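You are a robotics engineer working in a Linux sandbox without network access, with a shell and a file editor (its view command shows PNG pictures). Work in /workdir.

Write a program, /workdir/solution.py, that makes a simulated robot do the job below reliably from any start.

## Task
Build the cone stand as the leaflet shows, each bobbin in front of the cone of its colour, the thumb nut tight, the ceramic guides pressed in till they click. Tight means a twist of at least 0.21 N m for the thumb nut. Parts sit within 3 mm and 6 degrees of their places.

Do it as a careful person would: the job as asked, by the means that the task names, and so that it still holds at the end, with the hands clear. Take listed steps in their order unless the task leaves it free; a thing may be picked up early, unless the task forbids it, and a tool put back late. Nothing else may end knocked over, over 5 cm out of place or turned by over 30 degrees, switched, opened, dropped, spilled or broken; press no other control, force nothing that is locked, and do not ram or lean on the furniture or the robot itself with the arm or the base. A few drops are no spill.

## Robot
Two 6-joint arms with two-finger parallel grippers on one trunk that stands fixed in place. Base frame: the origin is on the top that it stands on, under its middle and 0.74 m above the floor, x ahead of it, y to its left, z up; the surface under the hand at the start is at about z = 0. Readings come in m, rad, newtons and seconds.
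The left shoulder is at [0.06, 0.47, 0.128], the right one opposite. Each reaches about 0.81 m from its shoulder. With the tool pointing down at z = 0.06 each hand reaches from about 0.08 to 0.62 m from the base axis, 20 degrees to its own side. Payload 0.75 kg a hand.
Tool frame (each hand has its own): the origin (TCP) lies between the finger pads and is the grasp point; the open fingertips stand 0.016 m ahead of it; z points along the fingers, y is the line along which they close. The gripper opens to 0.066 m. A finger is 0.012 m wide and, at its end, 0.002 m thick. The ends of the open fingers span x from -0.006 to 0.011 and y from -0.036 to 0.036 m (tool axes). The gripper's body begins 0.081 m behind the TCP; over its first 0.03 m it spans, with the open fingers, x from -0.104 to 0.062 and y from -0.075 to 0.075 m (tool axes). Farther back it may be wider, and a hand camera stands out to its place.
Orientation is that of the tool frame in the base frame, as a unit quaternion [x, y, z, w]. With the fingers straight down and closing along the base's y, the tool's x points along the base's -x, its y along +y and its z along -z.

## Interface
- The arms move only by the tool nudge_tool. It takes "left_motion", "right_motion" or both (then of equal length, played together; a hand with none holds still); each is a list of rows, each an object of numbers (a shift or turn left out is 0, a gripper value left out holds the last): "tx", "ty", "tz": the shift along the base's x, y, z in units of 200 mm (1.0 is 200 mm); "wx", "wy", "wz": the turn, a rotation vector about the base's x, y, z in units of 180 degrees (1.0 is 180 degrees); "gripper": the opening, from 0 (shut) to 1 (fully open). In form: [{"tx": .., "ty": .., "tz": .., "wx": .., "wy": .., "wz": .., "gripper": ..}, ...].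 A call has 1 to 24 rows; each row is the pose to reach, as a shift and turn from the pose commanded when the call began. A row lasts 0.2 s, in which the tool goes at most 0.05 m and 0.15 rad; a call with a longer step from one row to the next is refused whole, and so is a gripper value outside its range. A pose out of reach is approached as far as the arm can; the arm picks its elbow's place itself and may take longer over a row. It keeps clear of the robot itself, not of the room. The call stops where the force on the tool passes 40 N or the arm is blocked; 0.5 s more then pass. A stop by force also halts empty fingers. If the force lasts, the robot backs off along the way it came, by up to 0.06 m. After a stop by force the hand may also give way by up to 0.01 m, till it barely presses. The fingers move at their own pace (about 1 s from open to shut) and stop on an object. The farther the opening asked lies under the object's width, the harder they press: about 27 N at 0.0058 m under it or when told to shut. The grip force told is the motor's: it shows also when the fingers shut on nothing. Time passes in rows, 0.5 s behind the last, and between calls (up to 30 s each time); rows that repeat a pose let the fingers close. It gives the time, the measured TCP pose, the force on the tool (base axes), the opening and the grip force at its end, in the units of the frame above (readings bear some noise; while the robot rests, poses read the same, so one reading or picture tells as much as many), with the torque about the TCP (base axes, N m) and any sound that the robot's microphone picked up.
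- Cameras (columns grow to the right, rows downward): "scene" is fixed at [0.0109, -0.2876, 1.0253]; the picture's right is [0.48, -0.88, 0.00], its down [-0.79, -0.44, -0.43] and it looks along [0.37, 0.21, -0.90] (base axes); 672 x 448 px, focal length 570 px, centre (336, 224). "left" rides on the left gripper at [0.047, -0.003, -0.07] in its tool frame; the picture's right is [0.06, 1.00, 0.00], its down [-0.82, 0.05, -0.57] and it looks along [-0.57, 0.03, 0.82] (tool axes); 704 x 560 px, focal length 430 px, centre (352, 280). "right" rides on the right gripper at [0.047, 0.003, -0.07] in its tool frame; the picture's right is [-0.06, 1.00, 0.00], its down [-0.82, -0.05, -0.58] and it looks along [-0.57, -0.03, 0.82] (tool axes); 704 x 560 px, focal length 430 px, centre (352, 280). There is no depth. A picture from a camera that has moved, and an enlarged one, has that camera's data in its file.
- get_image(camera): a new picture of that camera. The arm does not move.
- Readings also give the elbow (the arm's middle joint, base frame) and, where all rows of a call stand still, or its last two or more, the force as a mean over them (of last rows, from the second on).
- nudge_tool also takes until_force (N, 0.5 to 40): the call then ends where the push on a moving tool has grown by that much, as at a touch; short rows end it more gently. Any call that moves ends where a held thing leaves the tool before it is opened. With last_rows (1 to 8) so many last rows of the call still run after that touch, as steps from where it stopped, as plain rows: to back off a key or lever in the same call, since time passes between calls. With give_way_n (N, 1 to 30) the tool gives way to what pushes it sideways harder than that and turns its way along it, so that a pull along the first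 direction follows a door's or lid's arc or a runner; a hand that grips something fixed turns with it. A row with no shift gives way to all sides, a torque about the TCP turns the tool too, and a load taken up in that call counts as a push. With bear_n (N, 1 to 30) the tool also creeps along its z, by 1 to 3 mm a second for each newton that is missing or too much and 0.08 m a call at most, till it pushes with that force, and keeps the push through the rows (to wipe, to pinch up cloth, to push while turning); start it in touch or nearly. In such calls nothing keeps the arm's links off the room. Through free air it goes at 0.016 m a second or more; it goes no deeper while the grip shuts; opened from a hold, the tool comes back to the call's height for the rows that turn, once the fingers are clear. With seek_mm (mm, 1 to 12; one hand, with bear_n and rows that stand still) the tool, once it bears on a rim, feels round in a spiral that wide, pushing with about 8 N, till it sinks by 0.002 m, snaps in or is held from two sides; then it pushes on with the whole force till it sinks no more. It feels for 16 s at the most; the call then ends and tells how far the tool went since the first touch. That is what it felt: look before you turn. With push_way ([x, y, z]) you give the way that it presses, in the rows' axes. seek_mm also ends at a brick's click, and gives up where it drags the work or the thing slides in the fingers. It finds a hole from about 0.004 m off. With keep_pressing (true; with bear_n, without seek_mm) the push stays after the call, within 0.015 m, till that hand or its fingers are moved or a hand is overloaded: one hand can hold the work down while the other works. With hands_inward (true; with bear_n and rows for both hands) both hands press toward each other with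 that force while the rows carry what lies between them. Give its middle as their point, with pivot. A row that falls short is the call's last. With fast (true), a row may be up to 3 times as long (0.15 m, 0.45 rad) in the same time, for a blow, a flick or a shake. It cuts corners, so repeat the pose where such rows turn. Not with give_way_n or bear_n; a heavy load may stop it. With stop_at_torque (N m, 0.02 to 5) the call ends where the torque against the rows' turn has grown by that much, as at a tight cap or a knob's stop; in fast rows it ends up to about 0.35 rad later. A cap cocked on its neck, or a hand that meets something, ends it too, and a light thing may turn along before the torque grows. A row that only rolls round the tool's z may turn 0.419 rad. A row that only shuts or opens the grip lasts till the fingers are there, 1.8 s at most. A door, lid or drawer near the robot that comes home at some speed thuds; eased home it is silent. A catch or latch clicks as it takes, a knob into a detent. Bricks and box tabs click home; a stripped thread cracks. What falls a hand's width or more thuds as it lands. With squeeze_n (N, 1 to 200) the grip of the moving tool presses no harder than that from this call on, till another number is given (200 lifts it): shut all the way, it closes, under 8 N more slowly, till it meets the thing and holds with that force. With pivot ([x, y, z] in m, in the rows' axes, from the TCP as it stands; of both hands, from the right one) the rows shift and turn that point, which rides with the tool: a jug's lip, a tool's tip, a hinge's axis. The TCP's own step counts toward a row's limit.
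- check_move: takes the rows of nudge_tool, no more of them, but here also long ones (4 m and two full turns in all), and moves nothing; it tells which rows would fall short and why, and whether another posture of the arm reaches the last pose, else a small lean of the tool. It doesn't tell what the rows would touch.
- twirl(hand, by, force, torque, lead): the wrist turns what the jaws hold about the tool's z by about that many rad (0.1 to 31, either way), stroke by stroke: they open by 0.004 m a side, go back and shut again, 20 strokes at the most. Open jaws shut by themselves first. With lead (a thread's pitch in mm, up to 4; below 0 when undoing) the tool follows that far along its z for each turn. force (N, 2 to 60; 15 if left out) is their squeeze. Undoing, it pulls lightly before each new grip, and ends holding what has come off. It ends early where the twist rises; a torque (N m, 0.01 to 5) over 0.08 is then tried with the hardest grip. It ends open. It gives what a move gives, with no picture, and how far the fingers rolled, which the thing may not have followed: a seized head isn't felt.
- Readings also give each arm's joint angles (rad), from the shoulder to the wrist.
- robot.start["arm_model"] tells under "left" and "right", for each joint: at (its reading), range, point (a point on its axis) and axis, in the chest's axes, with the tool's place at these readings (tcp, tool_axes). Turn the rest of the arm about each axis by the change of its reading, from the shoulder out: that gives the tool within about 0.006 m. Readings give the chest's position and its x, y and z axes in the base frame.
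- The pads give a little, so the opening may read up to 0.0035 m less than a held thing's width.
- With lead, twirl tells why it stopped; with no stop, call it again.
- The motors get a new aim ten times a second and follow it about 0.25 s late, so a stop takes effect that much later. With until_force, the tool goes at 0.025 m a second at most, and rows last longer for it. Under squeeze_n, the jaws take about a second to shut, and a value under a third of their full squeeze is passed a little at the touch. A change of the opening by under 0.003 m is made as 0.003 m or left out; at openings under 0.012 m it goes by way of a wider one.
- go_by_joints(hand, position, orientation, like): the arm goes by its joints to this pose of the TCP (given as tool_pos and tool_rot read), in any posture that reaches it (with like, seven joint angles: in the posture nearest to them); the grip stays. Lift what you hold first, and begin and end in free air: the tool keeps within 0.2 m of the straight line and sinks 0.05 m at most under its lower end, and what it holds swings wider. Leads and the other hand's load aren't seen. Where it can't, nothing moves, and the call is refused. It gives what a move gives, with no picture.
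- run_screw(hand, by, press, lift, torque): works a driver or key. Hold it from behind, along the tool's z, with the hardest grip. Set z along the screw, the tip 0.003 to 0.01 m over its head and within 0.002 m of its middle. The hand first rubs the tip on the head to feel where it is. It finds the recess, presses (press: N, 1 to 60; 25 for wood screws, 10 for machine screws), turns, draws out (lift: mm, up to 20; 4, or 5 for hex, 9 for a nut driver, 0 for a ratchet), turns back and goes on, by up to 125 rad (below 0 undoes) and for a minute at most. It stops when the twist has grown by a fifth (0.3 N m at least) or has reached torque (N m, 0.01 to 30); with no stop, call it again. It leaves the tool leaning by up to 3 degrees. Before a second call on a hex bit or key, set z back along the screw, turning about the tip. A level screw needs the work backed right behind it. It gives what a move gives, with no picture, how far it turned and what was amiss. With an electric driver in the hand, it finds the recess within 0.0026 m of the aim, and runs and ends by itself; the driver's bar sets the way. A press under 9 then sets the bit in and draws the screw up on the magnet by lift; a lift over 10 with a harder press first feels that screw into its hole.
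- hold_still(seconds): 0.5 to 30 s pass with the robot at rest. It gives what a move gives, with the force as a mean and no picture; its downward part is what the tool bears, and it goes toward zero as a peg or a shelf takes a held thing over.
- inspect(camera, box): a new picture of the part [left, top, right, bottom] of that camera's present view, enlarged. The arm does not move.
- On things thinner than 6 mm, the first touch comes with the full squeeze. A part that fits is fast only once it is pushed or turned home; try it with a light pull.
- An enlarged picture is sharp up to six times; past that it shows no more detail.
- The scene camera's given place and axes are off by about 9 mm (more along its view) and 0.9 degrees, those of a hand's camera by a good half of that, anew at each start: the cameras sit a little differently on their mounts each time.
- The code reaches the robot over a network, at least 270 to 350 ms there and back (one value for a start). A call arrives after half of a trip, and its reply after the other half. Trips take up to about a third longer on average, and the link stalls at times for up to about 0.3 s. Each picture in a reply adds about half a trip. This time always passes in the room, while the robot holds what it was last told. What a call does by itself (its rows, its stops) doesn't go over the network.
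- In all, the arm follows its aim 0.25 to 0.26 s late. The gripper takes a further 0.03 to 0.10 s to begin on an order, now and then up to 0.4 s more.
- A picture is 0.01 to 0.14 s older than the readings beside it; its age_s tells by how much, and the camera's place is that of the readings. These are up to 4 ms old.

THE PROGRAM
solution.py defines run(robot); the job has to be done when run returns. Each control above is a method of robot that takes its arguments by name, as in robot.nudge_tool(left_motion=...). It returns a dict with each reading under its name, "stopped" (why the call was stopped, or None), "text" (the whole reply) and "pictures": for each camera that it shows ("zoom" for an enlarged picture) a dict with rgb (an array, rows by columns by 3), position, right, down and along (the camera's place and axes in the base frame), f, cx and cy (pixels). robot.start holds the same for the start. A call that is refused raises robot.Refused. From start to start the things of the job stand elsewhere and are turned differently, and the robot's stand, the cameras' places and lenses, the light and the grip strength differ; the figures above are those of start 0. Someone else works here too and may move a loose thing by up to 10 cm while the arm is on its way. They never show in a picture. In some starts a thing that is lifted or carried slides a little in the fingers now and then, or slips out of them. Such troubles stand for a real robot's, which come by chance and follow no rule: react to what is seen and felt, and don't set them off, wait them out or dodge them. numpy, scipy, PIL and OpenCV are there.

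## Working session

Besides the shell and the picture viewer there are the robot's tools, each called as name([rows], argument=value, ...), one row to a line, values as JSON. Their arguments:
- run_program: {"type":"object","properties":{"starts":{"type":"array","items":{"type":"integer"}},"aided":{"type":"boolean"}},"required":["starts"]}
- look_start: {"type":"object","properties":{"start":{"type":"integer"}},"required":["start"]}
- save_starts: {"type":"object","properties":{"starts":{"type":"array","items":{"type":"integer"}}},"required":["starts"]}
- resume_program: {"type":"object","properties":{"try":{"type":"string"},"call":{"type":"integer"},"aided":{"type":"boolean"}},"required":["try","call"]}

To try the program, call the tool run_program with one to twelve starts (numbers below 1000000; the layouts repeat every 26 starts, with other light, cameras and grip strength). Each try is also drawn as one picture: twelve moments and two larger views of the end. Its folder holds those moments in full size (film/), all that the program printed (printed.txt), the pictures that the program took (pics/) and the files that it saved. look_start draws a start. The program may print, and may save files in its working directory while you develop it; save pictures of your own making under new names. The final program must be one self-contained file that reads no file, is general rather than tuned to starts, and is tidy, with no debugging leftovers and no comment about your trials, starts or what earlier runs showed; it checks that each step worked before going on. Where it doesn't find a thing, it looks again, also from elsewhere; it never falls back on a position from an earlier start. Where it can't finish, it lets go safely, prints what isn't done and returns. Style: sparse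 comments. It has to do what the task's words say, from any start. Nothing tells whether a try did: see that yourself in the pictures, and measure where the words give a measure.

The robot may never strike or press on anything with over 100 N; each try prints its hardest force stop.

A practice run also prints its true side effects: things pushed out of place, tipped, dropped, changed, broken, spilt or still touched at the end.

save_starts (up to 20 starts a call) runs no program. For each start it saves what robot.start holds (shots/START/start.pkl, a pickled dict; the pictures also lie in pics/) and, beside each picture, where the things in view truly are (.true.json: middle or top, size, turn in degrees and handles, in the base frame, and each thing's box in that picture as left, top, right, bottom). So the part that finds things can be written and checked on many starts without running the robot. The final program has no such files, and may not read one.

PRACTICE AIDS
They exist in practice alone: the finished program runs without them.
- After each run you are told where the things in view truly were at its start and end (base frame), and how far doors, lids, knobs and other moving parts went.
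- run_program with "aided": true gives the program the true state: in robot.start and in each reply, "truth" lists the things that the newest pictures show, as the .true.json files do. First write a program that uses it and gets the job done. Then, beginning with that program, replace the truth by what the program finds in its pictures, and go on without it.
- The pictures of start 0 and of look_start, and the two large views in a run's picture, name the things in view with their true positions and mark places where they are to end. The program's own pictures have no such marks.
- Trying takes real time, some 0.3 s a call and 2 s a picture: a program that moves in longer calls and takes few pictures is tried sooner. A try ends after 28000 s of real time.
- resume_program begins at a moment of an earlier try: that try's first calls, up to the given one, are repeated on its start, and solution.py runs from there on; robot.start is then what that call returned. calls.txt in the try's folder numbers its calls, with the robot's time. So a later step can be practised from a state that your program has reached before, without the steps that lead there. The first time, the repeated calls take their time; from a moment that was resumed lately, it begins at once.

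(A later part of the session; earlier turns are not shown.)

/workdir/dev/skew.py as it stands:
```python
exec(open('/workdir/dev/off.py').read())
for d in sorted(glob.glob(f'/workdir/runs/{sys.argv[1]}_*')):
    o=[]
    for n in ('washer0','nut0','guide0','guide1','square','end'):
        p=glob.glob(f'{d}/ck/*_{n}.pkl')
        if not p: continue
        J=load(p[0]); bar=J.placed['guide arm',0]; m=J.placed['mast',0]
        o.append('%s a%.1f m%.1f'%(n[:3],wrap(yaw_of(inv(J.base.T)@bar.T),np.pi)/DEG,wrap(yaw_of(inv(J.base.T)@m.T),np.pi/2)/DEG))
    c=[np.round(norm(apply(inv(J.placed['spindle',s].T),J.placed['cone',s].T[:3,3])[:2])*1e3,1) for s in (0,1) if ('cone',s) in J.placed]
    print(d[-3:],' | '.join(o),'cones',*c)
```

run_program(starts=[262,265,266,267,268,271,272,275,276,279,282,284])

```text
start 262: the program ran to its end; ended at 1327 s after 688 calls; force stops 0; side effects: none; picture: runs/052_start262/film.png
truly, at the start (base frame, m): cone stand base middle [0.367, -0.016, 0.021], turned 22.0 degrees; square mast middle [0.439, -0.385, 0.121], turned -96.0 degrees; spindle middle [0.355, 0.14, 0.062], turned 90.0 degrees; cone dish middle [0.355, 0.315, 0.015], turned 90.0 degrees; felt pad middle [0.273, 0.212, 0.02], turned 90.0 degrees; cone holder middle [0.274, 0.391, 0.011], turned -33.0 degrees; brown thread cone middle [0.44, 0.225, 0.05], turned 90.0 degrees; large brown bobbin middle [0.363, -0.392, 0.015], turned 84.0 degrees; spindle middle [0.435, 0.14, 0.062], turned 90.0 degrees; cone dish middle [0.355, 0.225, 0.015], turned 90.0 degrees; felt pad middle [0.273, 0.134, 0.02], turned 90.0 degrees; cone holder middle [0.277, 0.278, 0.027], turned 90.0 degrees; blue thread cone middle [0.44, 0.315, 0.05], turned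 90.0 degrees; large blue bobbin middle [0.355, -0.324, 0.015], turned -10.0 degrees; guide arm middle [0.297, -0.3, 0.022], turned -96.0 degrees; thick washer middle [0.442, -0.31, 0.019], turned 84.0 degrees
truly, at the end (base frame, m): cone stand base middle [0.221, -0.08, 0.021], turned 21.0 degrees; square mast middle [0.217, -0.07, 0.126], turned 21.0 degrees; cone dish middle [0.281, -0.047, 0.037], turned 114.0 degrees; felt pad middle [0.281, -0.047, 0.039], turned 8.0 degrees; brown thread cone middle [0.154, -0.094, 0.083], turned -5.0 degrees; large brown bobbin middle [0.212, -0.13, 0.02], turned 106.0 degrees; spindle middle [0.281, -0.046, 0.067], turned 74.0 degrees; cone dish middle [0.154, -0.094, 0.037], turned -9.0 degrees; felt pad middle [0.154, -0.094, 0.039], turned 8.0 degrees; blue thread cone middle [0.281, -0.047, 0.083], turned 4.0 degrees; large blue bobbin middle [0.261, -0.113, 0.02], turned 41.0 degrees; guide arm middle [0.217, -0.07, 0.218], turned 21.0 degrees; thick washer middle [0.217, -0.07, 0.225], turned 137.0 degrees; thumb nut middle [0.217, -0.07, 0.236], turned 12.0 degrees; ceramic thread guide middle [0.281, -0.046, 0.224], turned 104.0 degrees; ceramic thread guide middle [0.154, -0.095, 0.224], turned 129.0 degrees
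[398] >> nudge_tool stopped in row 5 (right hand): the held thing left the tool; the commanded  None
[398] the guide arm slipped in the fingers; trying again
[506] the nut does not show where it should be; trying again
[612] twist 0.31
[683] skew 0.6
[685] skew 0.6
[687] skew 0.6
[688] The cone stand is built.

start 265: the program ran to its end; ended at 1430 s after 684 calls; force stops 0; side effects: none; picture: runs/052_start265/film.png
truly, at the start (base frame, m): cone stand base middle [0.357, -0.152, 0.021], turned 6.0 degrees; square mast middle [0.424, -0.476, 0.121], turned -91.0 degrees; spindle middle [0.355, 0.04, 0.062], turned 90.0 degrees; cone dish middle [0.355, 0.215, 0.015], turned 90.0 degrees; felt pad middle [0.273, 0.112, 0.02], turned 90.0 degrees; cone holder middle [0.28, 0.196, 0.027], turned 34.0 degrees; brown thread cone middle [0.44, 0.125, 0.05], turned 90.0 degrees; large brown bobbin middle [0.348, -0.489, 0.015], turned 89.0 degrees; spindle middle [0.435, 0.04, 0.062], turned 90.0 degrees; cone dish middle [0.355, 0.125, 0.015], turned 90.0 degrees; felt pad middle [0.273, 0.034, 0.02], turned 90.0 degrees; cone holder middle [0.507, 0.015, 0.011], turned 79.0 degrees; blue thread cone middle [0.44, 0.215, 0.05], turned 90.0 degrees; large blue bobbin middle [0.35, -0.434, 0.015], turned 89.0 degrees; guide arm middle [0.275, -0.402, 0.022], turned -91.0 degrees; thick washer middle [0.42, -0.401, 0.019], turned 89.0 degrees
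truly, at the end (base frame, m): cone stand base middle [0.235, -0.089, 0.021], turned 7.0 degrees; square mast middle [0.234, -0.08, 0.126], turned 7.0 degrees; cone dish middle [0.302, -0.072, 0.037], turned -18.0 degrees; felt pad middle [0.301, -0.071, 0.039], turned 21.0 degrees; brown thread cone middle [0.167, -0.088, 0.083], turned 34.0 degrees; large brown bobbin middle [0.215, -0.138, 0.02], turned 165.0 degrees; spindle middle [0.302, -0.071, 0.067], turned 69.0 degrees; cone dish middle [0.167, -0.088, 0.037], turned 7.0 degrees; felt pad middle [0.167, -0.088, 0.039], turned 79.0 degrees; cone holder middle [0.301, -0.072, 0.06], turned 18.0 degrees; blue thread cone middle [0.301, -0.071, 0.083], turned 9.0 degrees; large blue bobbin middle [0.266, -0.131, 0.02], turned 143.0 degrees; guide arm middle [0.234, -0.08, 0.218], turned -174.0 degrees; thick washer middle [0.234, -0.079, 0.225], turned 136.0 degrees; thumb nut middle [0.234, -0.08, 0.236], turned 118.0 degrees; ceramic thread guide middle [0.301, -0.073, 0.224], turned 124.0 degrees
[611] twist 0.29
[679] skew -0.9
[681] skew -0.9
[683] skew -1.0
[684] The cone stand is built.

start 266: the program ran to its end; ended at 1536 s after 722 calls; force stops 0; side effects: none; picture: runs/052_start266/film.png
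truly, at the start (base frame, m): cone stand base middle [0.337, -0.046, 0.021], turned 20.0 degrees; square mast middle [0.448, -0.396, 0.121], turned -90.0 degrees; spindle middle [0.333, 0.124, 0.062], turned 83.0 degrees; cone dish middle [0.353, 0.298, 0.015], turned 83.0 degrees; felt pad middle [0.26, 0.205, 0.02], turned 83.0 degrees; cone holder middle [0.293, 0.371, 0.011], turned -5.0 degrees; brown thread cone middle [0.427, 0.199, 0.05], turned 83.0 degrees; large brown bobbin middle [0.373, -0.411, 0.015], turned 90.0 degrees; spindle middle [0.413, 0.115, 0.062], turned 83.0 degrees; cone dish middle [0.343, 0.209, 0.015], turned 83.0 degrees; felt pad middle [0.251, 0.128, 0.02], turned 83.0 degrees; cone holder middle [0.282, 0.302, 0.027], turned -102.0 degrees; blue thread cone middle [0.438, 0.288, 0.05], turned 83.0 degrees; large blue bobbin middle [0.363, -0.339, 0.015], turned 136.0 degrees; guide arm middle [0.298, -0.326, 0.022], turned -90.0 degrees; thick washer middle [0.443, -0.321, 0.019], turned 90.0 degrees
truly, at the end (base frame, m): cone stand base middle [0.226, -0.079, 0.021], turned 18.0 degrees; square mast middle [0.223, -0.069, 0.126], turned 18.0 degrees; cone dish middle [0.288, -0.048, 0.037], turned -27.0 degrees; cone holder middle [0.288, -0.048, 0.06], turned 173.0 degrees; brown thread cone middle [0.158, -0.091, 0.083], turned 4.0 degrees; large brown bobbin middle [0.216, -0.13, 0.02], turned -177.0 degrees; spindle middle [0.288, -0.048, 0.067], turned 65.0 degrees; cone dish middle [0.158, -0.091, 0.037], turned -23.0 degrees; blue thread cone middle [0.288, -0.049, 0.083], turned 8.0 degrees; large blue bobbin middle [0.266, -0.113, 0.02], turned -167.0 degrees; guide arm middle [0.223, -0.069, 0.218], turned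 -163.0 degrees; thick washer middle [0.223, -0.07, 0.225], turned 111.0 degrees; thumb nut middle [0.223, -0.069, 0.236], turned 73.0 degrees; ceramic thread guide middle [0.287, -0.049, 0.224], turned 123.0 degrees; ceramic thread guide middle [0.158, -0.09, 0.224], turned -164.0 degrees; flannel middle [0.297, 0.497, 0.018], its own corners [[0.317, 0.485, 0.001], [0.221, 0.517, 0.001], [0.353, 0.424, 0.026], [0.426, 0.438, 0.005]], 26% lying open
[644] twist 0.35
[717] skew -0.8
[719] skew -0.8
[721] skew -0.8
[722] The cone stand is built.

start 267: the program ran to its end; ended at 1220 s after 610 calls; force stops 0; side effects: none; picture: runs/052_start267/film.png
truly, at the start (base frame, m): cone stand base middle [0.341, -0.158, 0.021], turned 93.0 degrees; square mast middle [0.422, -0.505, 0.121], turned -94.0 degrees; spindle middle [0.355, 0.04, 0.062], turned 90.0 degrees; cone dish middle [0.355, 0.215, 0.015], turned 90.0 degrees; felt pad middle [0.273, 0.112, 0.02], turned 90.0 degrees; cone holder middle [0.251, 0.252, 0.027], turned 26.0 degrees; brown thread cone middle [0.44, 0.125, 0.05], turned 90.0 degrees; large brown bobbin middle [0.346, -0.515, 0.015], turned 86.0 degrees; spindle middle [0.435, 0.04, 0.062], turned 90.0 degrees; cone dish middle [0.355, 0.125, 0.015], turned 90.0 degrees; felt pad middle [0.273, 0.034, 0.02], turned 90.0 degrees; cone holder middle [0.277, 0.178, 0.027], turned 90.0 degrees; blue thread cone middle [0.44, 0.215, 0.05], turned 90.0 degrees; large blue bobbin middle [0.334, -0.458, 0.015], turned -147.0 degrees; guide arm middle [0.277, -0.425, 0.022], turned -94.0 degrees; thick washer middle [0.422, -0.43, 0.019], turned 86.0 degrees
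truly, at the end (base frame, m): cone stand base middle [0.166, -0.055, 0.021], turned 101.0 degrees; square mast middle [0.157, -0.057, 0.126], turned 11.0 degrees; cone dish middle [0.144, 0.011, 0.037], turned 63.0 degrees; felt pad middle [0.144, 0.01, 0.039], turned 64.0 degrees; cone holder middle [0.144, 0.011, 0.06], turned -18.0 degrees; brown thread cone middle [0.17, -0.123, 0.083], turned 16.0 degrees; large brown bobbin middle [0.215, -0.071, 0.02], turned -173.0 degrees; spindle middle [0.144, 0.01, 0.067], turned 63.0 degrees; cone dish middle [0.17, -0.123, 0.037], turned -21.0 degrees; felt pad middle [0.169, -0.123, 0.039], turned 26.0 degrees; cone holder middle [0.17, -0.123, 0.06], turned -13.0 degrees; blue thread cone middle [0.145, 0.01, 0.083], turned 43.0 degrees; large blue bobbin middle [0.206, -0.021, 0.02], turned -102.0 degrees; guide arm middle [0.157, -0.056, 0.218], turned -79.0 degrees; thick washer middle [0.157, -0.057, 0.225], turned 160.0 degrees; thumb nut middle [0.157, -0.057, 0.236], turned 94.0 degrees
[522] twist 0.33
[605] skew -0.2
[607] skew -0.1
[609] skew -0.0
[610] The cone stand is built.

start 268: the program ran to its end; ended at 1349 s after 666 calls; force stops 0; side effects: none; picture: runs/052_start268/film.png
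truly, at the start (base frame, m): cone stand base middle [0.318, -0.109, 0.021], turned -89.0 degrees; square mast middle [0.428, -0.453, 0.121], turned -94.0 degrees; spindle middle [0.355, 0.09, 0.062], turned 90.0 degrees; cone dish middle [0.357, 0.298, 0.015], turned -176.0 degrees; felt pad middle [0.273, 0.162, 0.02], turned 90.0 degrees; cone holder middle [0.262, 0.34, 0.011], turned 177.0 degrees; brown thread cone middle [0.44, 0.175, 0.05], turned 90.0 degrees; large brown bobbin middle [0.352, -0.462, 0.015], turned 86.0 degrees; spindle middle [0.435, 0.09, 0.062], turned 90.0 degrees; cone dish middle [0.355, 0.175, 0.015], turned 90.0 degrees; felt pad middle [0.273, 0.084, 0.02], turned 90.0 degrees; cone holder middle [0.265, 0.252, 0.027], turned -104.0 degrees; blue thread cone middle [0.44, 0.265, 0.05], turned 90.0 degrees; large blue bobbin middle [0.356, -0.408, 0.015], turned 86.0 degrees; guide arm middle [0.283, -0.372, 0.022], turned -94.0 degrees; thick washer middle [0.428, -0.378, 0.019], turned 86.0 degrees
truly, at the end (base frame, m): cone stand base middle [0.173, -0.055, 0.021], turned -79.0 degrees; square mast middle [0.183, -0.053, 0.126], turned 13.0 degrees; cone dish middle [0.197, -0.12, 0.037], turned -148.0 degrees; felt pad middle [0.197, -0.12, 0.039], turned 24.0 degrees; cone holder middle [0.197, -0.12, 0.06], turned 88.0 degrees; brown thread cone middle [0.169, 0.013, 0.083], turned 57.0 degrees; large brown bobbin middle [0.124, -0.038, 0.02], turned 146.0 degrees; spindle middle [0.197, -0.12, 0.067], turned 64.0 degrees; cone dish middle [0.169, 0.013, 0.037], turned 60.0 degrees; felt pad middle [0.17, 0.014, 0.039], turned 77.0 degrees; blue thread cone middle [0.197, -0.12, 0.083], turned 89.0 degrees; large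 blue bobbin middle [0.134, -0.089, 0.02], turned 145.0 degrees; guide arm middle [0.183, -0.053, 0.218], turned -80.0 degrees; thick washer middle [0.184, -0.053, 0.225], turned 163.0 degrees; thumb nut middle [0.183, -0.053, 0.236], turned 78.0 degrees; ceramic thread guide middle [0.195, -0.12, 0.224], turned -151.0 degrees
[548] twist 0.39
[652] skew -2.6
[661] skew -1.0
[663] skew -1.0
[665] skew -1.0
[666] The cone stand is built.

start 271: the program ran to its end; ended at 1212 s after 602 calls; force stops 0; side effects: none; picture: runs/052_start271/film.png
truly, at the start (base frame, m): cone stand base middle [0.35, -0.132, 0.021], turned 9.0 degrees; square mast middle [0.435, -0.492, 0.121], turned -82.0 degrees; spindle middle [0.349, 0.04, 0.062], turned 91.0 degrees; cone dish middle [0.347, 0.215, 0.015], turned 91.0 degrees; felt pad middle [0.266, 0.111, 0.02], turned 91.0 degrees; cone holder middle [0.265, 0.28, 0.011], turned -176.0 degrees; brown thread cone middle [0.433, 0.126, 0.05], turned 91.0 degrees; large brown bobbin middle [0.363, -0.517, 0.015], turned 98.0 degrees; spindle middle [0.429, 0.041, 0.062], turned 91.0 degrees; cone dish middle [0.348, 0.125, 0.015], turned 91.0 degrees; felt pad middle [0.267, 0.033, 0.02], turned 91.0 degrees; cone holder middle [0.288, 0.187, 0.027], turned -17.0 degrees; blue thread cone middle [0.432, 0.216, 0.05], turned 91.0 degrees; large blue bobbin middle [0.355, -0.463, 0.015], turned 98.0 degrees; guide arm middle [0.277, -0.443, 0.022], turned -82.0 degrees; thick washer middle [0.42, -0.418, 0.019], turned 98.0 degrees
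truly, at the end (base frame, m): cone stand base middle [0.237, -0.083, 0.021], turned 5.0 degrees; square mast middle [0.236, -0.073, 0.126], turned 5.0 degrees; cone dish middle [0.304, -0.068, 0.037], turned 82.0 degrees; felt pad middle [0.304, -0.068, 0.039], turned 32.0 degrees; cone holder middle [0.304, -0.067, 0.06], turned -34.0 degrees; brown thread cone middle [0.17, -0.08, 0.083], turned 27.0 degrees; large brown bobbin middle [0.216, -0.131, 0.02], turned -180.0 degrees; spindle middle [0.304, -0.067, 0.067], turned 74.0 degrees; cone dish middle [0.169, -0.079, 0.037], turned 18.0 degrees; cone holder middle [0.17, -0.08, 0.06], turned 8.0 degrees; blue thread cone middle [0.305, -0.068, 0.083], turned 103.0 degrees; large blue bobbin middle [0.267, -0.126, 0.02], turned 142.0 degrees; guide arm middle [0.236, -0.074, 0.218], turned 6.0 degrees; thick washer middle [0.236, -0.074, 0.225], turned 158.0 degrees; thumb nut middle [0.236, -0.073, 0.236], turned 127.0 degrees; ceramic thread guide middle [0.303, -0.066, 0.224], turned 3.0 degrees
[528] twist 0.31
[597] skew 1.1
[599] skew 0.9
[601] skew 1.1
[602] The cone stand is built.

start 272: the program ran to its end; ended at 1262 s after 632 calls; force stops 0; side effects: none; picture: runs/052_start272/film.png
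truly, at the start (base frame, m): cone stand base middle [0.361, -0.199, 0.021], turned 173.0 degrees; square mast middle [0.449, -0.505, 0.121], turned -89.0 degrees; spindle middle [0.344, 0.042, 0.062], turned 84.0 degrees; cone dish middle [0.362, 0.216, 0.015], turned 84.0 degrees; felt pad middle [0.27, 0.122, 0.02], turned 84.0 degrees; cone holder middle [0.287, 0.244, 0.027], turned 84.0 degrees; brown thread cone middle [0.437, 0.118, 0.05], turned 84.0 degrees; large brown bobbin middle [0.374, -0.521, 0.015], turned 91.0 degrees; spindle middle [0.423, 0.034, 0.062], turned 84.0 degrees; cone dish middle [0.353, 0.127, 0.015], turned 84.0 degrees; felt pad middle [0.261, 0.045, 0.02], turned 84.0 degrees; cone holder middle [0.281, 0.187, 0.027], turned 84.0 degrees; blue thread cone middle [0.463, 0.24, 0.05], turned -138.0 degrees; large blue bobbin middle [0.373, -0.466, 0.015], turned 91.0 degrees; guide arm middle [0.298, -0.437, 0.022], turned -89.0 degrees; thick washer middle [0.443, -0.43, 0.019], turned 91.0 degrees
truly, at the end (base frame, m): cone stand base middle [0.231, -0.072, 0.021], turned 171.0 degrees; square mast middle [0.229, -0.082, 0.126], turned -9.0 degrees; cone dish middle [0.162, -0.071, 0.037], turned 88.0 degrees; brown thread cone middle [0.296, -0.092, 0.083], turned -9.0 degrees; large brown bobbin middle [0.264, -0.032, 0.02], turned 116.0 degrees; spindle middle [0.162, -0.072, 0.067], turned 51.0 degrees; cone dish middle [0.296, -0.093, 0.037], turned 11.0 degrees; felt pad middle [0.296, -0.093, 0.039], turned 39.0 degrees; blue thread cone middle [0.163, -0.072, 0.083], turned 146.0 degrees; large blue bobbin middle [0.212, -0.024, 0.02], turned 140.0 degrees; guide arm middle [0.229, -0.082, 0.218], turned 172.0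 degrees; thumb nut middle [0.229, -0.082, 0.236], turned 83.0 degrees; ceramic thread guide middle [0.162, -0.072, 0.224], turned 148.0 degrees; ceramic thread guide middle [0.296, -0.092, 0.224], turned 142.0 degrees; flannel middle [0.296, 0.395, 0.021], its own corners [[0.317, 0.385, 0.001], [0.221, 0.417, 0.001], [0.352, 0.322, 0.029], [0.426, 0.338, 0.005]], 25% lying open; mast parts board middle [0.363, -0.436, 0.02], turned -89.0 degrees
[565] twist 0.34
[627] skew 0.7
[629] skew 0.7
[629] skew 0.7
[631] skew 0.8
[632] The cone stand is built.

start 275: the program ran to its end; ended at 1220 s after 590 calls; force stops 0; side effects: none; picture: runs/052_start275/film.png
truly, at the start (base frame, m): cone stand base middle [0.314, -0.116, 0.021], turned -23.0 degrees; square mast middle [0.453, -0.441, 0.121], turned -69.0 degrees; spindle middle [0.355, 0.09, 0.062], turned 90.0 degrees; cone dish middle [0.355, 0.265, 0.015], turned 90.0 degrees; felt pad middle [0.273, 0.162, 0.02], turned 90.0 degrees; cone holder middle [0.277, 0.285, 0.027], turned 90.0 degrees; brown thread cone middle [0.44, 0.175, 0.05], turned 90.0 degrees; large brown bobbin middle [0.397, -0.467, 0.015], turned 45.0 degrees; spindle middle [0.435, 0.09, 0.062], turned 90.0 degrees; cone dish middle [0.355, 0.175, 0.015], turned 90.0 degrees; felt pad middle [0.273, 0.084, 0.02], turned 90.0 degrees; cone holder middle [0.277, 0.228, 0.027], turned 90.0 degrees; blue thread cone middle [0.44, 0.265, 0.05], turned 90.0 degrees; large blue bobbin middle [0.369, -0.43, 0.015], turned 111.0 degrees; guide arm middle [0.288, -0.428, 0.022], turned -69.0 degrees; thick washer middle [0.422, -0.373, 0.019], turned 111.0 degrees
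truly, at the end (base frame, m): cone stand base middle [0.212, -0.074, 0.021], turned 8.0 degrees; square mast middle [0.211, -0.065, 0.126], turned 8.0 degrees; cone dish middle [0.278, -0.055, 0.037], turned 112.0 degrees; felt pad middle [0.279, -0.056, 0.039], turned 128.0 degrees; brown thread cone middle [0.145, -0.074, 0.083], turned 33.0 degrees; large brown bobbin middle [0.193, -0.122, 0.02], turned 100.0 degrees; spindle middle [0.278, -0.055, 0.067], turned 68.0 degrees; cone dish middle [0.144, -0.074, 0.037], turned 14.0 degrees; felt pad middle [0.144, -0.074, 0.039], turned 70.0 degrees; blue thread cone middle [0.278, -0.055, 0.083], turned -4.0 degrees; large blue bobbin middle [0.245, -0.116, 0.02], turned 142.0 degrees; guide arm middle [0.211, -0.064, 0.218], turned 9.0 degrees; thick washer middle [0.211, -0.064, 0.225], turned 108.0 degrees; thumb nut middle [0.211, -0.065, 0.236], turned 140.0 degrees; ceramic thread guide middle [0.278, -0.054, 0.224], turned 139.0 degrees; ceramic thread guide middle [0.143, -0.075, 0.224], turned -180.0 degrees
[105] the spindle does not show where it should be; trying again
[524] twist 0.33
[585] skew 1.1
[587] skew 1.0
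[589] skew 0.9
[590] The cone stand is built.

start 276: the program ran to its end; ended at 1466 s after 738 calls; force stops 0; side effects: none; picture: runs/052_start276/film.png
truly, at the start (base frame, m): cone stand base middle [0.319, -0.08, 0.021], turned -156.0 degrees; square mast middle [0.429, -0.401, 0.121], turned -87.0 degrees; spindle middle [0.33, 0.126, 0.062], turned 81.0 degrees; cone dish middle [0.357, 0.299, 0.015], turned 81.0 degrees; felt pad middle [0.26, 0.21, 0.02], turned 81.0 degrees; cone holder middle [0.268, 0.369, 0.022], turned 106.0 degrees; brown thread cone middle [0.427, 0.197, 0.05], turned 81.0 degrees; large brown bobbin middle [0.355, -0.42, 0.015], turned 93.0 degrees; spindle middle [0.409, 0.114, 0.062], turned 81.0 degrees; cone dish middle [0.343, 0.21, 0.015], turned 81.0 degrees; felt pad middle [0.248, 0.133, 0.02], turned 81.0 degrees; cone holder middle [0.257, 0.277, 0.027], turned -132.0 degrees; blue thread cone middle [0.441, 0.286, 0.05], turned 81.0 degrees; large blue bobbin middle [0.336, -0.351, 0.015], turned 118.0 degrees; guide arm middle [0.276, -0.339, 0.022], turned -87.0 degrees; thumb nut middle [0.417, -0.257, 0.018], turned 93.0 degrees
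truly, at the end (base frame, m): cone stand base middle [0.227, -0.062, 0.021], turned -158.0 degrees; square mast middle [0.231, -0.071, 0.126], turned -68.0 degrees; cone dish middle [0.167, -0.097, 0.037], turned 142.0 degrees; brown thread cone middle [0.294, -0.047, 0.083], turned 6.0 degrees; large brown bobbin middle [0.234, -0.01, 0.02], turned 88.0 degrees; spindle middle [0.167, -0.097, 0.067], turned 30.0 degrees; cone dish middle [0.294, -0.045, 0.037], turned -31.0 degrees; felt pad middle [0.294, -0.046, 0.039], turned 16.0 degrees; blue thread cone middle [0.168, -0.096, 0.083], turned 102.0 degrees; large blue bobbin middle [0.186, -0.03, 0.02], turned 149.0 degrees; guide arm middle [0.231, -0.071, 0.218], turned -159.0 degrees; thick washer middle [0.232, -0.071, 0.225], turned 101.0 degrees; thumb nut middle [0.231, -0.071, 0.236], turned 105.0 degrees; ceramic thread guide middle [0.167, -0.096, 0.224], turned 152.0 degrees; ceramic thread guide middle [0.294, -0.046, 0.224], turned -7.0 degrees; flannel middle [0.296, 0.495, 0.021], its own corners [[0.317, 0.485, 0.001], [0.221, 0.517, 0.001], [0.352, 0.422, 0.029], [0.426, 0.438, 0.005]], 25% lying open
[73] the bobbin does not show where it should be; trying again
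[187] the spindle does not go in; trying again
[668] twist 0.24
[735] skew -0.7
[737] skew -0.7
[738] The cone stand is built.

start 279: the program ran to its end; ended at 1150 s after 575 calls; force stops 0; side effects: none; picture: runs/052_start279/film.png
truly, at the start (base frame, m): cone stand base middle [0.325, -0.089, 0.021], turned -96.0 degrees; square mast middle [0.431, -0.433, 0.121], turned -85.0 degrees; spindle middle [0.355, 0.09, 0.062], turned 90.0 degrees; cone dish middle [0.355, 0.265, 0.015], turned 90.0 degrees; felt pad middle [0.273, 0.162, 0.02], turned 90.0 degrees; cone holder middle [0.253, 0.334, 0.011], turned -179.0 degrees; brown thread cone middle [0.44, 0.175, 0.05], turned 90.0 degrees; large brown bobbin middle [0.358, -0.455, 0.015], turned 95.0 degrees; spindle middle [0.435, 0.09, 0.062], turned 90.0 degrees; cone dish middle [0.355, 0.175, 0.015], turned 90.0 degrees; felt pad middle [0.273, 0.084, 0.02], turned 90.0 degrees; cone holder middle [0.277, 0.228, 0.027], turned 90.0 degrees; blue thread cone middle [0.44, 0.265, 0.05], turned 90.0 degrees; large blue bobbin middle [0.353, -0.4, 0.015], turned 95.0 degrees; guide arm middle [0.276, -0.377, 0.022], turned -85.0 degrees; thick washer middle [0.419, -0.358, 0.019], turned 95.0 degrees
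truly, at the end (base frame, m): cone stand base middle [0.173, -0.064, 0.021], turned -77.0 degrees; square mast middle [0.183, -0.061, 0.126], turned 13.0 degrees; spindle middle [0.168, 0.005, 0.067], turned 58.0 degrees; cone dish middle [0.198, -0.128, 0.037], turned 118.0 degrees; cone holder middle [0.198, -0.128, 0.06], turned -18.0 degrees; brown thread cone middle [0.168, 0.005, 0.083], turned 52.0 degrees; large brown bobbin middle [0.123, -0.049, 0.02], turned -114.0 degrees; spindle middle [0.198, -0.128, 0.067], turned 93.0 degrees; cone dish middle [0.168, 0.005, 0.037], turned 58.0 degrees; blue thread cone middle [0.198, -0.128, 0.083], turned 76.0 degrees; large blue bobbin middle [0.135, -0.099, 0.02], turned 156.0 degrees; guide arm middle [0.183, -0.061, 0.218], turned -77.0 degrees; thick washer middle [0.183, -0.061, 0.225], turned 123.0 degrees; thumb nut middle [0.183, -0.061, 0.236], turned 115.0 degrees; ceramic thread guide middle [0.198, -0.128, 0.224], turned 123.0 degrees; ceramic thread guide middle [0.167, 0.005, 0.224], turned 89.0 degrees
[507] twist 0.27
[570] skew 0.8
[572] skew 0.8
[574] skew 0.8
[575] The cone stand is built.

start 282: the program ran to its end; ended at 1434 s after 663 calls; force stops 0; side effects: none; picture: runs/052_start282/film.png
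truly, at the start (base frame, m): cone stand base middle [0.324, 0.0, 0.021], turned -162.0 degrees; square mast middle [0.438, -0.343, 0.121], turned -85.0 degrees; spindle middle [0.355, 0.19, 0.062], turned 90.0 degrees; cone dish middle [0.355, 0.365, 0.015], turned 90.0 degrees; felt pad middle [0.273, 0.262, 0.02], turned 90.0 degrees; cone holder middle [0.203, 0.398, 0.011], turned 103.0 degrees; brown thread cone middle [0.44, 0.275, 0.05], turned 90.0 degrees; large brown bobbin middle [0.364, -0.364, 0.015], turned 95.0 degrees; spindle middle [0.435, 0.19, 0.062], turned 90.0 degrees; cone dish middle [0.355, 0.275, 0.015], turned 90.0 degrees; felt pad middle [0.273, 0.184, 0.02], turned 90.0 degrees; cone holder middle [0.291, 0.339, 0.027], turned 92.0 degrees; blue thread cone middle [0.44, 0.365, 0.05], turned 90.0 degrees; large blue bobbin middle [0.36, -0.309, 0.015], turned 95.0 degrees; guide arm middle [0.282, -0.286, 0.022], turned -85.0 degrees; thick washer middle [0.426, -0.268, 0.019], turned 95.0 degrees
truly, at the end (base frame, m): cone stand base middle [0.221, -0.061, 0.021], turned -164.0 degrees; square mast middle [0.224, -0.071, 0.126], turned 16.0 degrees; cone dish middle [0.158, -0.09, 0.037], turned -37.0 degrees; cone holder middle [0.158, -0.09, 0.06], turned 142.0 degrees; brown thread cone middle [0.29, -0.053, 0.083], turned 23.0 degrees; large brown bobbin middle [0.235, -0.011, 0.02], turned 111.0 degrees; spindle middle [0.159, -0.09, 0.067], turned 57.0 degrees; cone dish middle [0.289, -0.052, 0.037], turned -12.0 degrees; felt pad middle [0.29, -0.052, 0.039], turned -9.0 degrees; blue thread cone middle [0.159, -0.09, 0.083], turned 68.0 degrees; large blue bobbin middle [0.185, -0.025, 0.02], turned 142.0 degrees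; guide arm middle [0.224, -0.071, 0.218], turned -165.0 degrees; thumb nut middle [0.224, -0.071, 0.236], turned 162.0 degrees; ceramic thread guide middle [0.158, -0.088, 0.224], turned 63.0 degrees; ceramic thread guide middle [0.29, -0.054, 0.224], turned -154.0 degrees; flannel middle [0.296, 0.545, 0.021], its own corners [[0.317, 0.534, 0.001], [0.221, 0.567, 0.001], [0.352, 0.472, 0.029], [0.426, 0.488, 0.005]], 25% lying open
[223] the left arm cannot reach [ 0.294 -0.059  0.068]; trying again
[564] twist 0.32
[618] the guide cannot be set down as it is held; trying again
[620] the guide cannot be set down as it is held; trying again
[660] skew -1.2
[662] skew -1.0
[663] The cone stand is built.

start 284: the program ran to its end; ended at 1338 s after 642 calls; force stops 0; side effects: none; picture: runs/052_start284/film.png
truly, at the start (base frame, m): cone stand base middle [0.362, -0.158, 0.021], turned 160.0 degrees; square mast middle [0.465, -0.477, 0.121], turned -86.0 degrees; spindle middle [0.355, 0.04, 0.062], turned 90.0 degrees; cone dish middle [0.355, 0.215, 0.015], turned 90.0 degrees; felt pad middle [0.273, 0.112, 0.02], turned 90.0 degrees; cone holder middle [0.277, 0.235, 0.027], turned 90.0 degrees; brown thread cone middle [0.44, 0.125, 0.05], turned 90.0 degrees; large brown bobbin middle [0.392, -0.498, 0.015], turned 94.0 degrees; spindle middle [0.435, 0.04, 0.062], turned 90.0 degrees; cone dish middle [0.355, 0.125, 0.015], turned 90.0 degrees; felt pad middle [0.273, 0.034, 0.02], turned 90.0 degrees; cone holder middle [0.204, 0.243, 0.011], turned -113.0 degrees; blue thread cone middle [0.44, 0.215, 0.05], turned 90.0 degrees; large blue bobbin middle [0.388, -0.443, 0.015], turned 94.0 degrees; guide arm middle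 [0.311, -0.419, 0.022], turned -86.0 degrees; thick washer middle [0.455, -0.403, 0.019], turned 94.0 degrees
truly, at the end (base frame, m): cone stand base middle [0.223, -0.08, 0.021], turned 175.0 degrees; square mast middle [0.223, -0.09, 0.126], turned -4.0 degrees; spindle middle [0.29, -0.096, 0.067], turned 93.0 degrees; cone dish middle [0.155, -0.085, 0.037], turned -43.0 degrees; cone holder middle [0.155, -0.085, 0.06], turned -10.0 degrees; brown thread cone middle [0.291, -0.096, 0.083], turned 19.0 degrees; spindle middle [0.155, -0.085, 0.067], turned 50.0 degrees; cone dish middle [0.291, -0.096, 0.037], turned -12.0 degrees; felt pad middle [0.291, -0.096, 0.039], turned 12.0 degrees; cone holder middle [0.291, -0.095, 0.06], turned 47.0 degrees; blue thread cone middle [0.155, -0.086, 0.083], turned -10.0 degrees; large blue bobbin middle [0.201, -0.034, 0.02], turned 147.0 degrees; guide arm middle [0.223, -0.091, 0.218], turned 175.0 degrees; thumb nut middle [0.223, -0.09, 0.236], turned 61.0 degrees; ceramic thread guide middle [0.291, -0.097, 0.224], turned -101.0 degrees; ceramic thread guide middle [0.155, -0.085, 0.224], turned 69.0 degrees
[440] >> nudge_tool stopped in row 7 (right hand): the held thing left the tool; the commanded  None
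[440] the washer slipped in the fingers; trying again
[546] twist 0.26
[630] skew -1.4
[639] skew -0.5
[641] skew -0.5
[642] The cone stand is built.
```

```bash
cd /workdir; export OMP_NUM_THREADS=1; cp -r src src_052; python3 dev/dips.py 052; python3 dev/skew.py 052; ls runs/052_start276; cat dev/dips.py
```

```text
262 265 266 267 268 271 272 275 276 279 282 284
base 22() 19() 17() 21() 20() 19() 19() 20() 17() 21() 17() 18()
bobbin 24(8) 22(0) 25(0) 23(0) 27(8) 23(0) 22(8) 23(0) 28(15) 25(8) 22(0) 23(0) 25(8) 28(8) 24(15) 24(0) 22(15) 33(0,0) 25(8) 22(8) 24(8) 22(8) 28(8) 26(8)
spindle 31(15) 30(15) 30(15) 24(23) 42(15) 35(15) 34(23) 33(15) 26(0) 35(23) 31(15) 27(23) 31(30) 25(23) 31(15) 32(15) 29(15) 103(15) 27(0) 27(30) 34(15) 23(15) 50(23) 22(15)
dish 24(23) 25(23) 23(23) 29(23) 21(23) 24(23) 22(30) 24(8) 27(8) 27(30) 22(15) 26(38) 24(30) 23(15) 22(15) 23(23) 27(23) 22(30) 24(0) 25(30) 22(23) 27(23) 26(30) 22(23)
felt 22(23) 25(23) 25(15) 24(23) 24(23) 21(23) 21(23) 26(0) 24(0) 21(30) 22(15) 24(23) 23(30) 22(15) 22(15) 25(23) 23(15) 25(23) 21(0) 22(30) 35(23) 23(23) 24(30) 23(15)
holder 26(23) 25(60) 24(23) 41(-120,-53) 25(23) 28(60) 22(30) 23(0) 23(0) 25(60) 25(23) 24(60) 27(30) 22(15) 21(23) 21(23) 28(23) 24(23) 25(0) 24(60) 32(23) 41(105,60) 26(60) 24(23)
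cone 29(30) 28(23) 27(23) 26(30) 37(23) 30(23) 33(30) 27(0) 23(0) 26(30) 30(23) 36(30) 25(38) 24(23) 35(23) 28(30) 29(23) 32(30) 23(8) 29(38) 26(30) 29(23) 24(30) 24(23)
mast 29(0) 35(0) 60(0) 26(0) 28(0) 29(0) 55(0) 35(0) 28(0) 26(0) 25(0) 26(0)
guidearm 89(0,0) 25(0) 28(8) 25(8) 26(8) 25(8) 38(0) 25(8) 23(8) 29(0) 29(8) 24(0)
washer 26(8) 23(0) 27(8) 21(8) 21(8) 25(0) 22(0) 22(0) 26(8) 21(0) 22(8) 20(0)
nut 110(0,0) 101(0) 149(0) 94(0) 114(0) 93(0) 102(0) 91(0) 147(0) 93(0) 96(0) 101(0)
guide 33(0) 36(8) 34(0) 32(8) 39(53) 32(8) 49(90,60) 32(15) 36(23) 66(0) 34(0) 33(15) 30(0) 30(0) 28(0) 31(8) 36(60) 29(0) 31(15) 30(0) 30(8) 64(90,60,0) 31(0) 51(90,60)
square 6() 6() 6() 6() 15() 6() 6() 6() 4() 6() 4() 13()
end 0() 0() 0() 0() 0() 0() 0() 0() 0() 0() 0() 0()
262 was a2.9 m-0.6 | nut a3.1 m-0.5 | gui a-0.6 m-2.9 | gui a-0.7 m-1.9 | squ a0.9 m-1.4 | end a0.6 m-0.9 cones 0.4 1.1
265 was a2.8 m-0.2 | nut a2.7 m-0.1 | gui a-1.7 m-3.4 | gui a-2.2 m-1.8 | squ a-0.8 m-1.2 | end a-1.0 m-1.0 cones 0.2 0.2
266 was a2.8 m-0.2 | nut a2.8 m-0.0 | gui a-1.6 m-3.7 | gui a-1.6 m-1.4 | squ a-0.2 m-0.9 | end a-0.8 m-0.9 cones 0.8 1.2
267 was a3.5 m0.6 | nut a3.8 m0.3 | gui a-1.0 m-1.4 | gui a-0.2 m-1.1 | squ a-0.5 m-1.1 | end a-0.0 m0.4 cones 0.8 1.5
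268 was a2.6 m-0.4 | nut a2.3 m-0.6 | gui a-4.1 m-1.2 | gui a-4.2 m-1.1 | squ a-1.7 m0.8 | end a-1.0 m1.8 cones 0.9 0.2
271 was a2.9 m0.1 | nut a3.1 m0.2 | gui a0.2 m-1.5 | gui a-0.1 m-1.2 | squ a1.3 m-0.8 | end a1.1 m0.1 cones 0.4 1.1
272 was a3.1 m-0.1 | nut a2.9 m-0.2 | gui a-0.0 m-2.7 | gui a1.3 m-0.4 | squ a0.6 m-1.1 | end a0.8 m-1.8 cones 0.8 1.2
275 was a3.4 m0.4 | nut a3.3 m0.3 | gui a-0.0 m-3.1 | gui a-1.0 m-2.4 | squ a1.1 m-1.7 | end a0.9 m-0.6 cones 1.5 0.6
276 was a3.0 m-0.1 | nut a2.8 m-0.1 | gui a-2.8 m-3.1 | gui a-1.4 m-1.0 | squ a-1.0 m-1.5 | end a-0.7 m-1.7 cones 1.0 0.5
279 was a2.9 m-0.1 | nut a2.7 m0.2 | gui a0.7 m-0.8 | gui a1.1 m-0.5 | squ a0.9 m0.1 | end a0.8 m0.1 cones 0.4 0.4
282 was a3.0 m-0.0 | nut a2.8 m0.0 | gui a-2.1 m-2.6 | gui a-1.1 m-2.1 | squ a-1.4 m-1.1 | end a-1.0 m-1.0 cones 0.9 0.2
284 was a2.7 m-0.5 | nut a2.8 m-0.2 | gui a-3.5 m-4.5 | gui a-3.3 m-2.8 | squ a-2.0 m-2.2 | end a-0.5 m1.0 cones 0.8 1.0
calls.txt
ck
film
film.png
log.txt
ov
pics
printed.txt
solution.py
import sys,re,glob,collections
rows=collections.defaultdict(list)
for d in sorted(glob.glob(f'/workdir/runs/{sys.argv[1]}_start*')):
    L=open(d+'/log.txt').read().split('== checkpoint ')[1:]
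    calls=[int(b.split()[2]) for b in L]
    for i,b in enumerate(L):
        name=b.split()[0].rstrip('01')
        if i+1<len(L): n=calls[i+1]-calls[i]
        else: n=int(re.findall(r'(\d+) (?:go|grip)',b)[-1])-calls[i] if re.findall(r'(\d+) (?:go|grip)',b) else 0
        t=re.findall(r'plan .*? tilt (-?\d+)',b)
        rows[name].append(f"{n}({','.join(t).replace('-0','0')})")
print(' '.join(d.split('start')[1] for d in sorted(glob.glob(f'/workdir/runs/{sys.argv[1]}_start*'))))
for k,v in rows.items(): print(k,' '.join(v))
```

View /workdir/runs/052_start276/film.png

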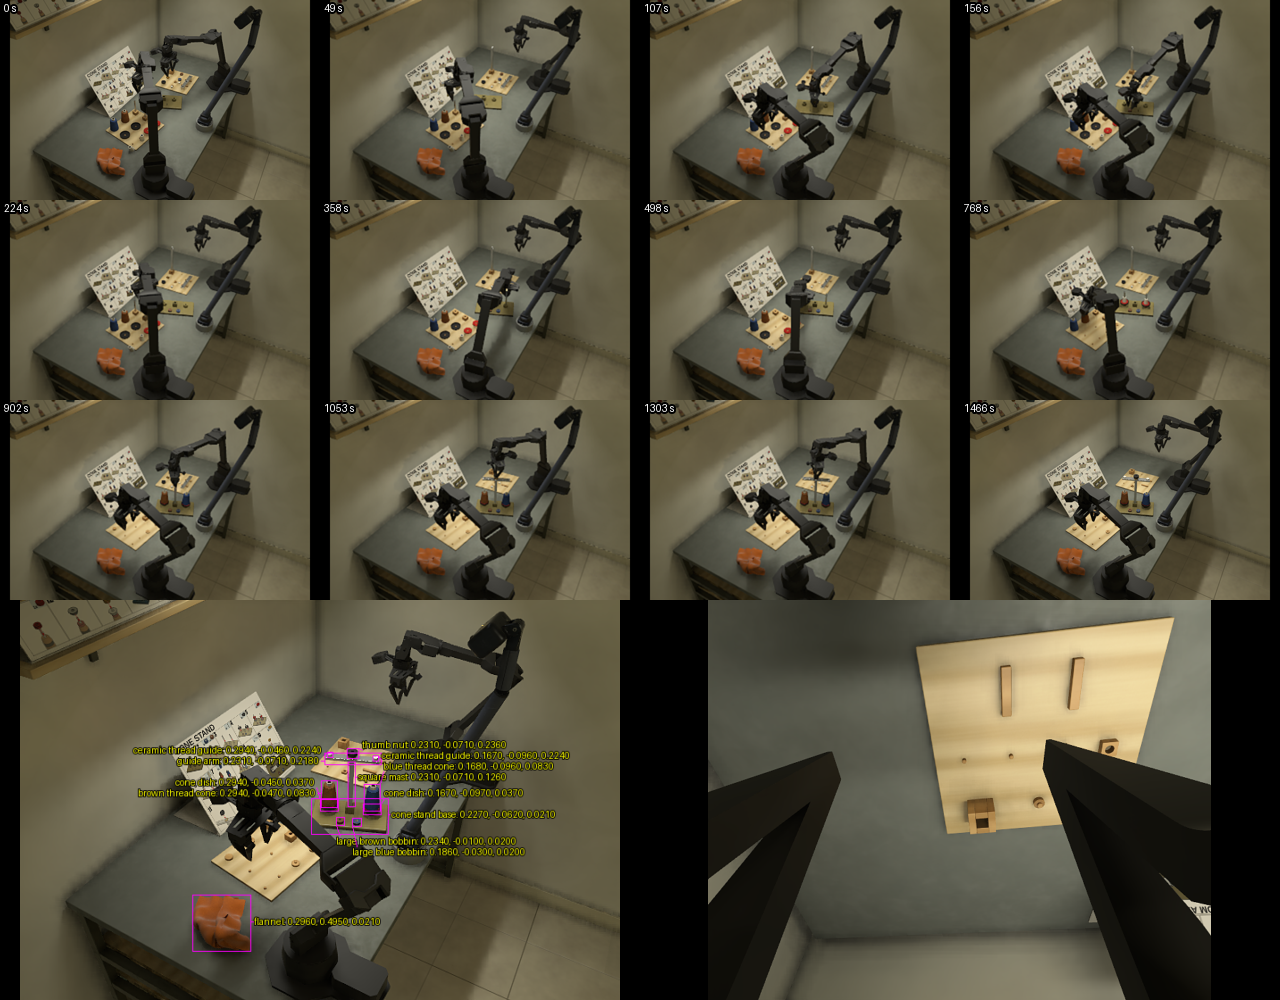

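```bash
cd /workdir; for s in 276 284; do echo == $s; awk '/checkpoint nut0/,/checkpoint guide0/' runs/052_start$s/log.txt | grep -v "go miss" | grep -v track | tail -n 62 | tr '\n' ';' | sed 's/  */ /g'; echo; done
```

```text
== 276
 603 grip 30.8; turn q5 2.38 twist -0.16; off [ 0.1 0.3 -1.1] tilt 0.1; 606 grip 42.9; 611 grip 30.8;612 >> nudge_tool stopped in row 3 (right hand): the torque grew by the amount asked; the com None; turn q5 -2.64 twist 0.17; off [ 0. 0.5 -0.7] tilt 0.2; turn q5 -2.62 twist 0.01; turn q5 -2.60 twist -0.06; turn q5 -2.57 twist -0.04; turn q5 -2.55 twist -0.10; turn q5 -2.54 twist -0.16; turn q5 -2.53 twist -0.22; turn q5 -2.52 twist -0.21; turn q5 -2.51 twist -0.21; turn q5 -2.50 twist -0.18; turn q5 -2.50 twist -0.20; turn q5 -2.49 twist -0.18; turn q5 -2.48 twist -0.23; off [0.9 0.6 0.2] tilt 0.6; 625 grip 42.9; 632 grip 30.8;633 >> nudge_tool stopped in row 3 (right hand): the torque grew by the amount asked; the com None; turn q5 -2.64 twist 0.23; off [-0. -0.5 -0.9] tilt 0.7; turn q5 -2.61 twist -0.03; turn q5 -2.58 twist -0.04; turn q5 -2.56 twist -0.06; turn q5 -2.54 twist -0.16; turn q5 -2.53 twist -0.17; turn q5 -2.51 twist -0.16; turn q5 -2.50 twist -0.21; turn q5 -2.49 twist -0.17; turn q5 -2.48 twist -0.18; turn q5 -2.47 twist -0.22; turn q5 -2.46 twist -0.21; turn q5 -2.45 twist -0.29; off [ 0.2 0.2 -0.6] tilt 0.6; 646 grip 42.9; 651 grip 30.8;652 >> nudge_tool stopped in row 3 (right hand): the torque grew by the amount asked; the com None; turn q5 -2.66 twist 0.15; off [-0.5 0.1 -1. ] tilt 0.5; turn q5 -2.63 twist -0.03; turn q5 -2.60 twist 0.03; turn q5 -2.57 twist -0.08; turn q5 -2.54 twist -0.04; turn q5 -2.51 twist -0.12; turn q5 -2.49 twist -0.17; turn q5 -2.46 twist -0.20; turn q5 -2.44 twist -0.25; turn q5 -2.43 twist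 -0.26; turn q5 -2.41 twist -0.28; turn q5 -2.39 twist -0.22; turn q5 -2.37 twist -0.27; off [-2.3 0.1 -1. ] tilt 2.4; 665 grip 42.9; 666 grip 42.9; off [-0. 0.1 -1.8] tilt 0.1;!! twist 0.24;== checkpoint guide0 call 668 cpu 200 03:45:43;
== 284
plan nut right Seat tilt -0 take 56 at [ 452. -329. 18.] 0.1s; 453 grip 30.2; off [-0.2 -0.8 11.4] tilt 0.0; off [-0.1 -1.8 7.3] tilt 0.7; off [-0.1 -1.8 7.3] tilt 0.7; [461] wide try [('base', 0.34), ('left tray', 0.83)] 0.05; off [ 0.1 -0.1 8.1] tilt 0.5; off [ 0.1 -0.1 8.1] tilt 0.5; turn q5 2.40 twist 0.00; off [0.5 1.4 7.7] tilt 0.9; off [0.5 1.4 7.7] tilt 0.9; 464 grip 43.0; 471 grip 30.1; turn q5 2.40 twist -0.06; off [1.5 1.3 7.7] tilt 1.1; 474 grip 43.0; 479 grip 30.8; turn q5 2.40 twist -0.06; off [0.8 0.1 6.4] tilt 0.5; 482 grip 42.8; 488 grip 30.4; turn q5 2.39 twist -0.05; off [0.8 0.7 5.5] tilt 0.4; 491 grip 43.4; 497 grip 29.9; turn q5 2.40 twist -0.01; off [ 0.8 -0. 4. ] tilt 0.3; 500 grip 42.8; 504 grip 30.4; turn q5 2.40 twist -0.05; off [ 0.6 -0.5 3.3] tilt 0.5; 507 grip 43.6; 512 grip 30.8; turn q5 2.40 twist -0.01; off [0.3 0.2 2.1] tilt 0.6; 515 grip 42.8; 520 grip 30.1; turn q5 2.40 twist -0.07; off [ 0.6 -0.2 0.8] tilt 0.2; 523 grip 43.0; 529 grip 30.2;530 >> nudge_tool stopped in row 3 (right hand): the torque grew by the amount asked; the com None; turn q5 -2.40 twist -0.01; off [ 0.6 -0.5 0.5] tilt 0.8; turn q5 -2.37 twist -0.13; turn q5 -2.34 twist -0.21; turn q5 -2.32 twist -0.21; turn q5 -2.30 twist -0.20; turn q5 -2.28 twist -0.22; turn q5 -2.26 twist -0.22; turn q5 -2.24 twist -0.27; turn q5 -2.22 twist -0.24; turn q5 -2.21 twist -0.30; turn q5 -2.19 twist -0.29; turn q5 -2.17 twist -0.26; turn q5 -2.16 twist -0.34; off [ 0.1 -0.3 0.5] tilt 1.6; 543 grip 43.2; 544 grip 43.2; off [-0.2 -0. 0.2] tilt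 0.2;!! twist 0.26;== checkpoint guide0 call 546 cpu 182 03:41:19;
```

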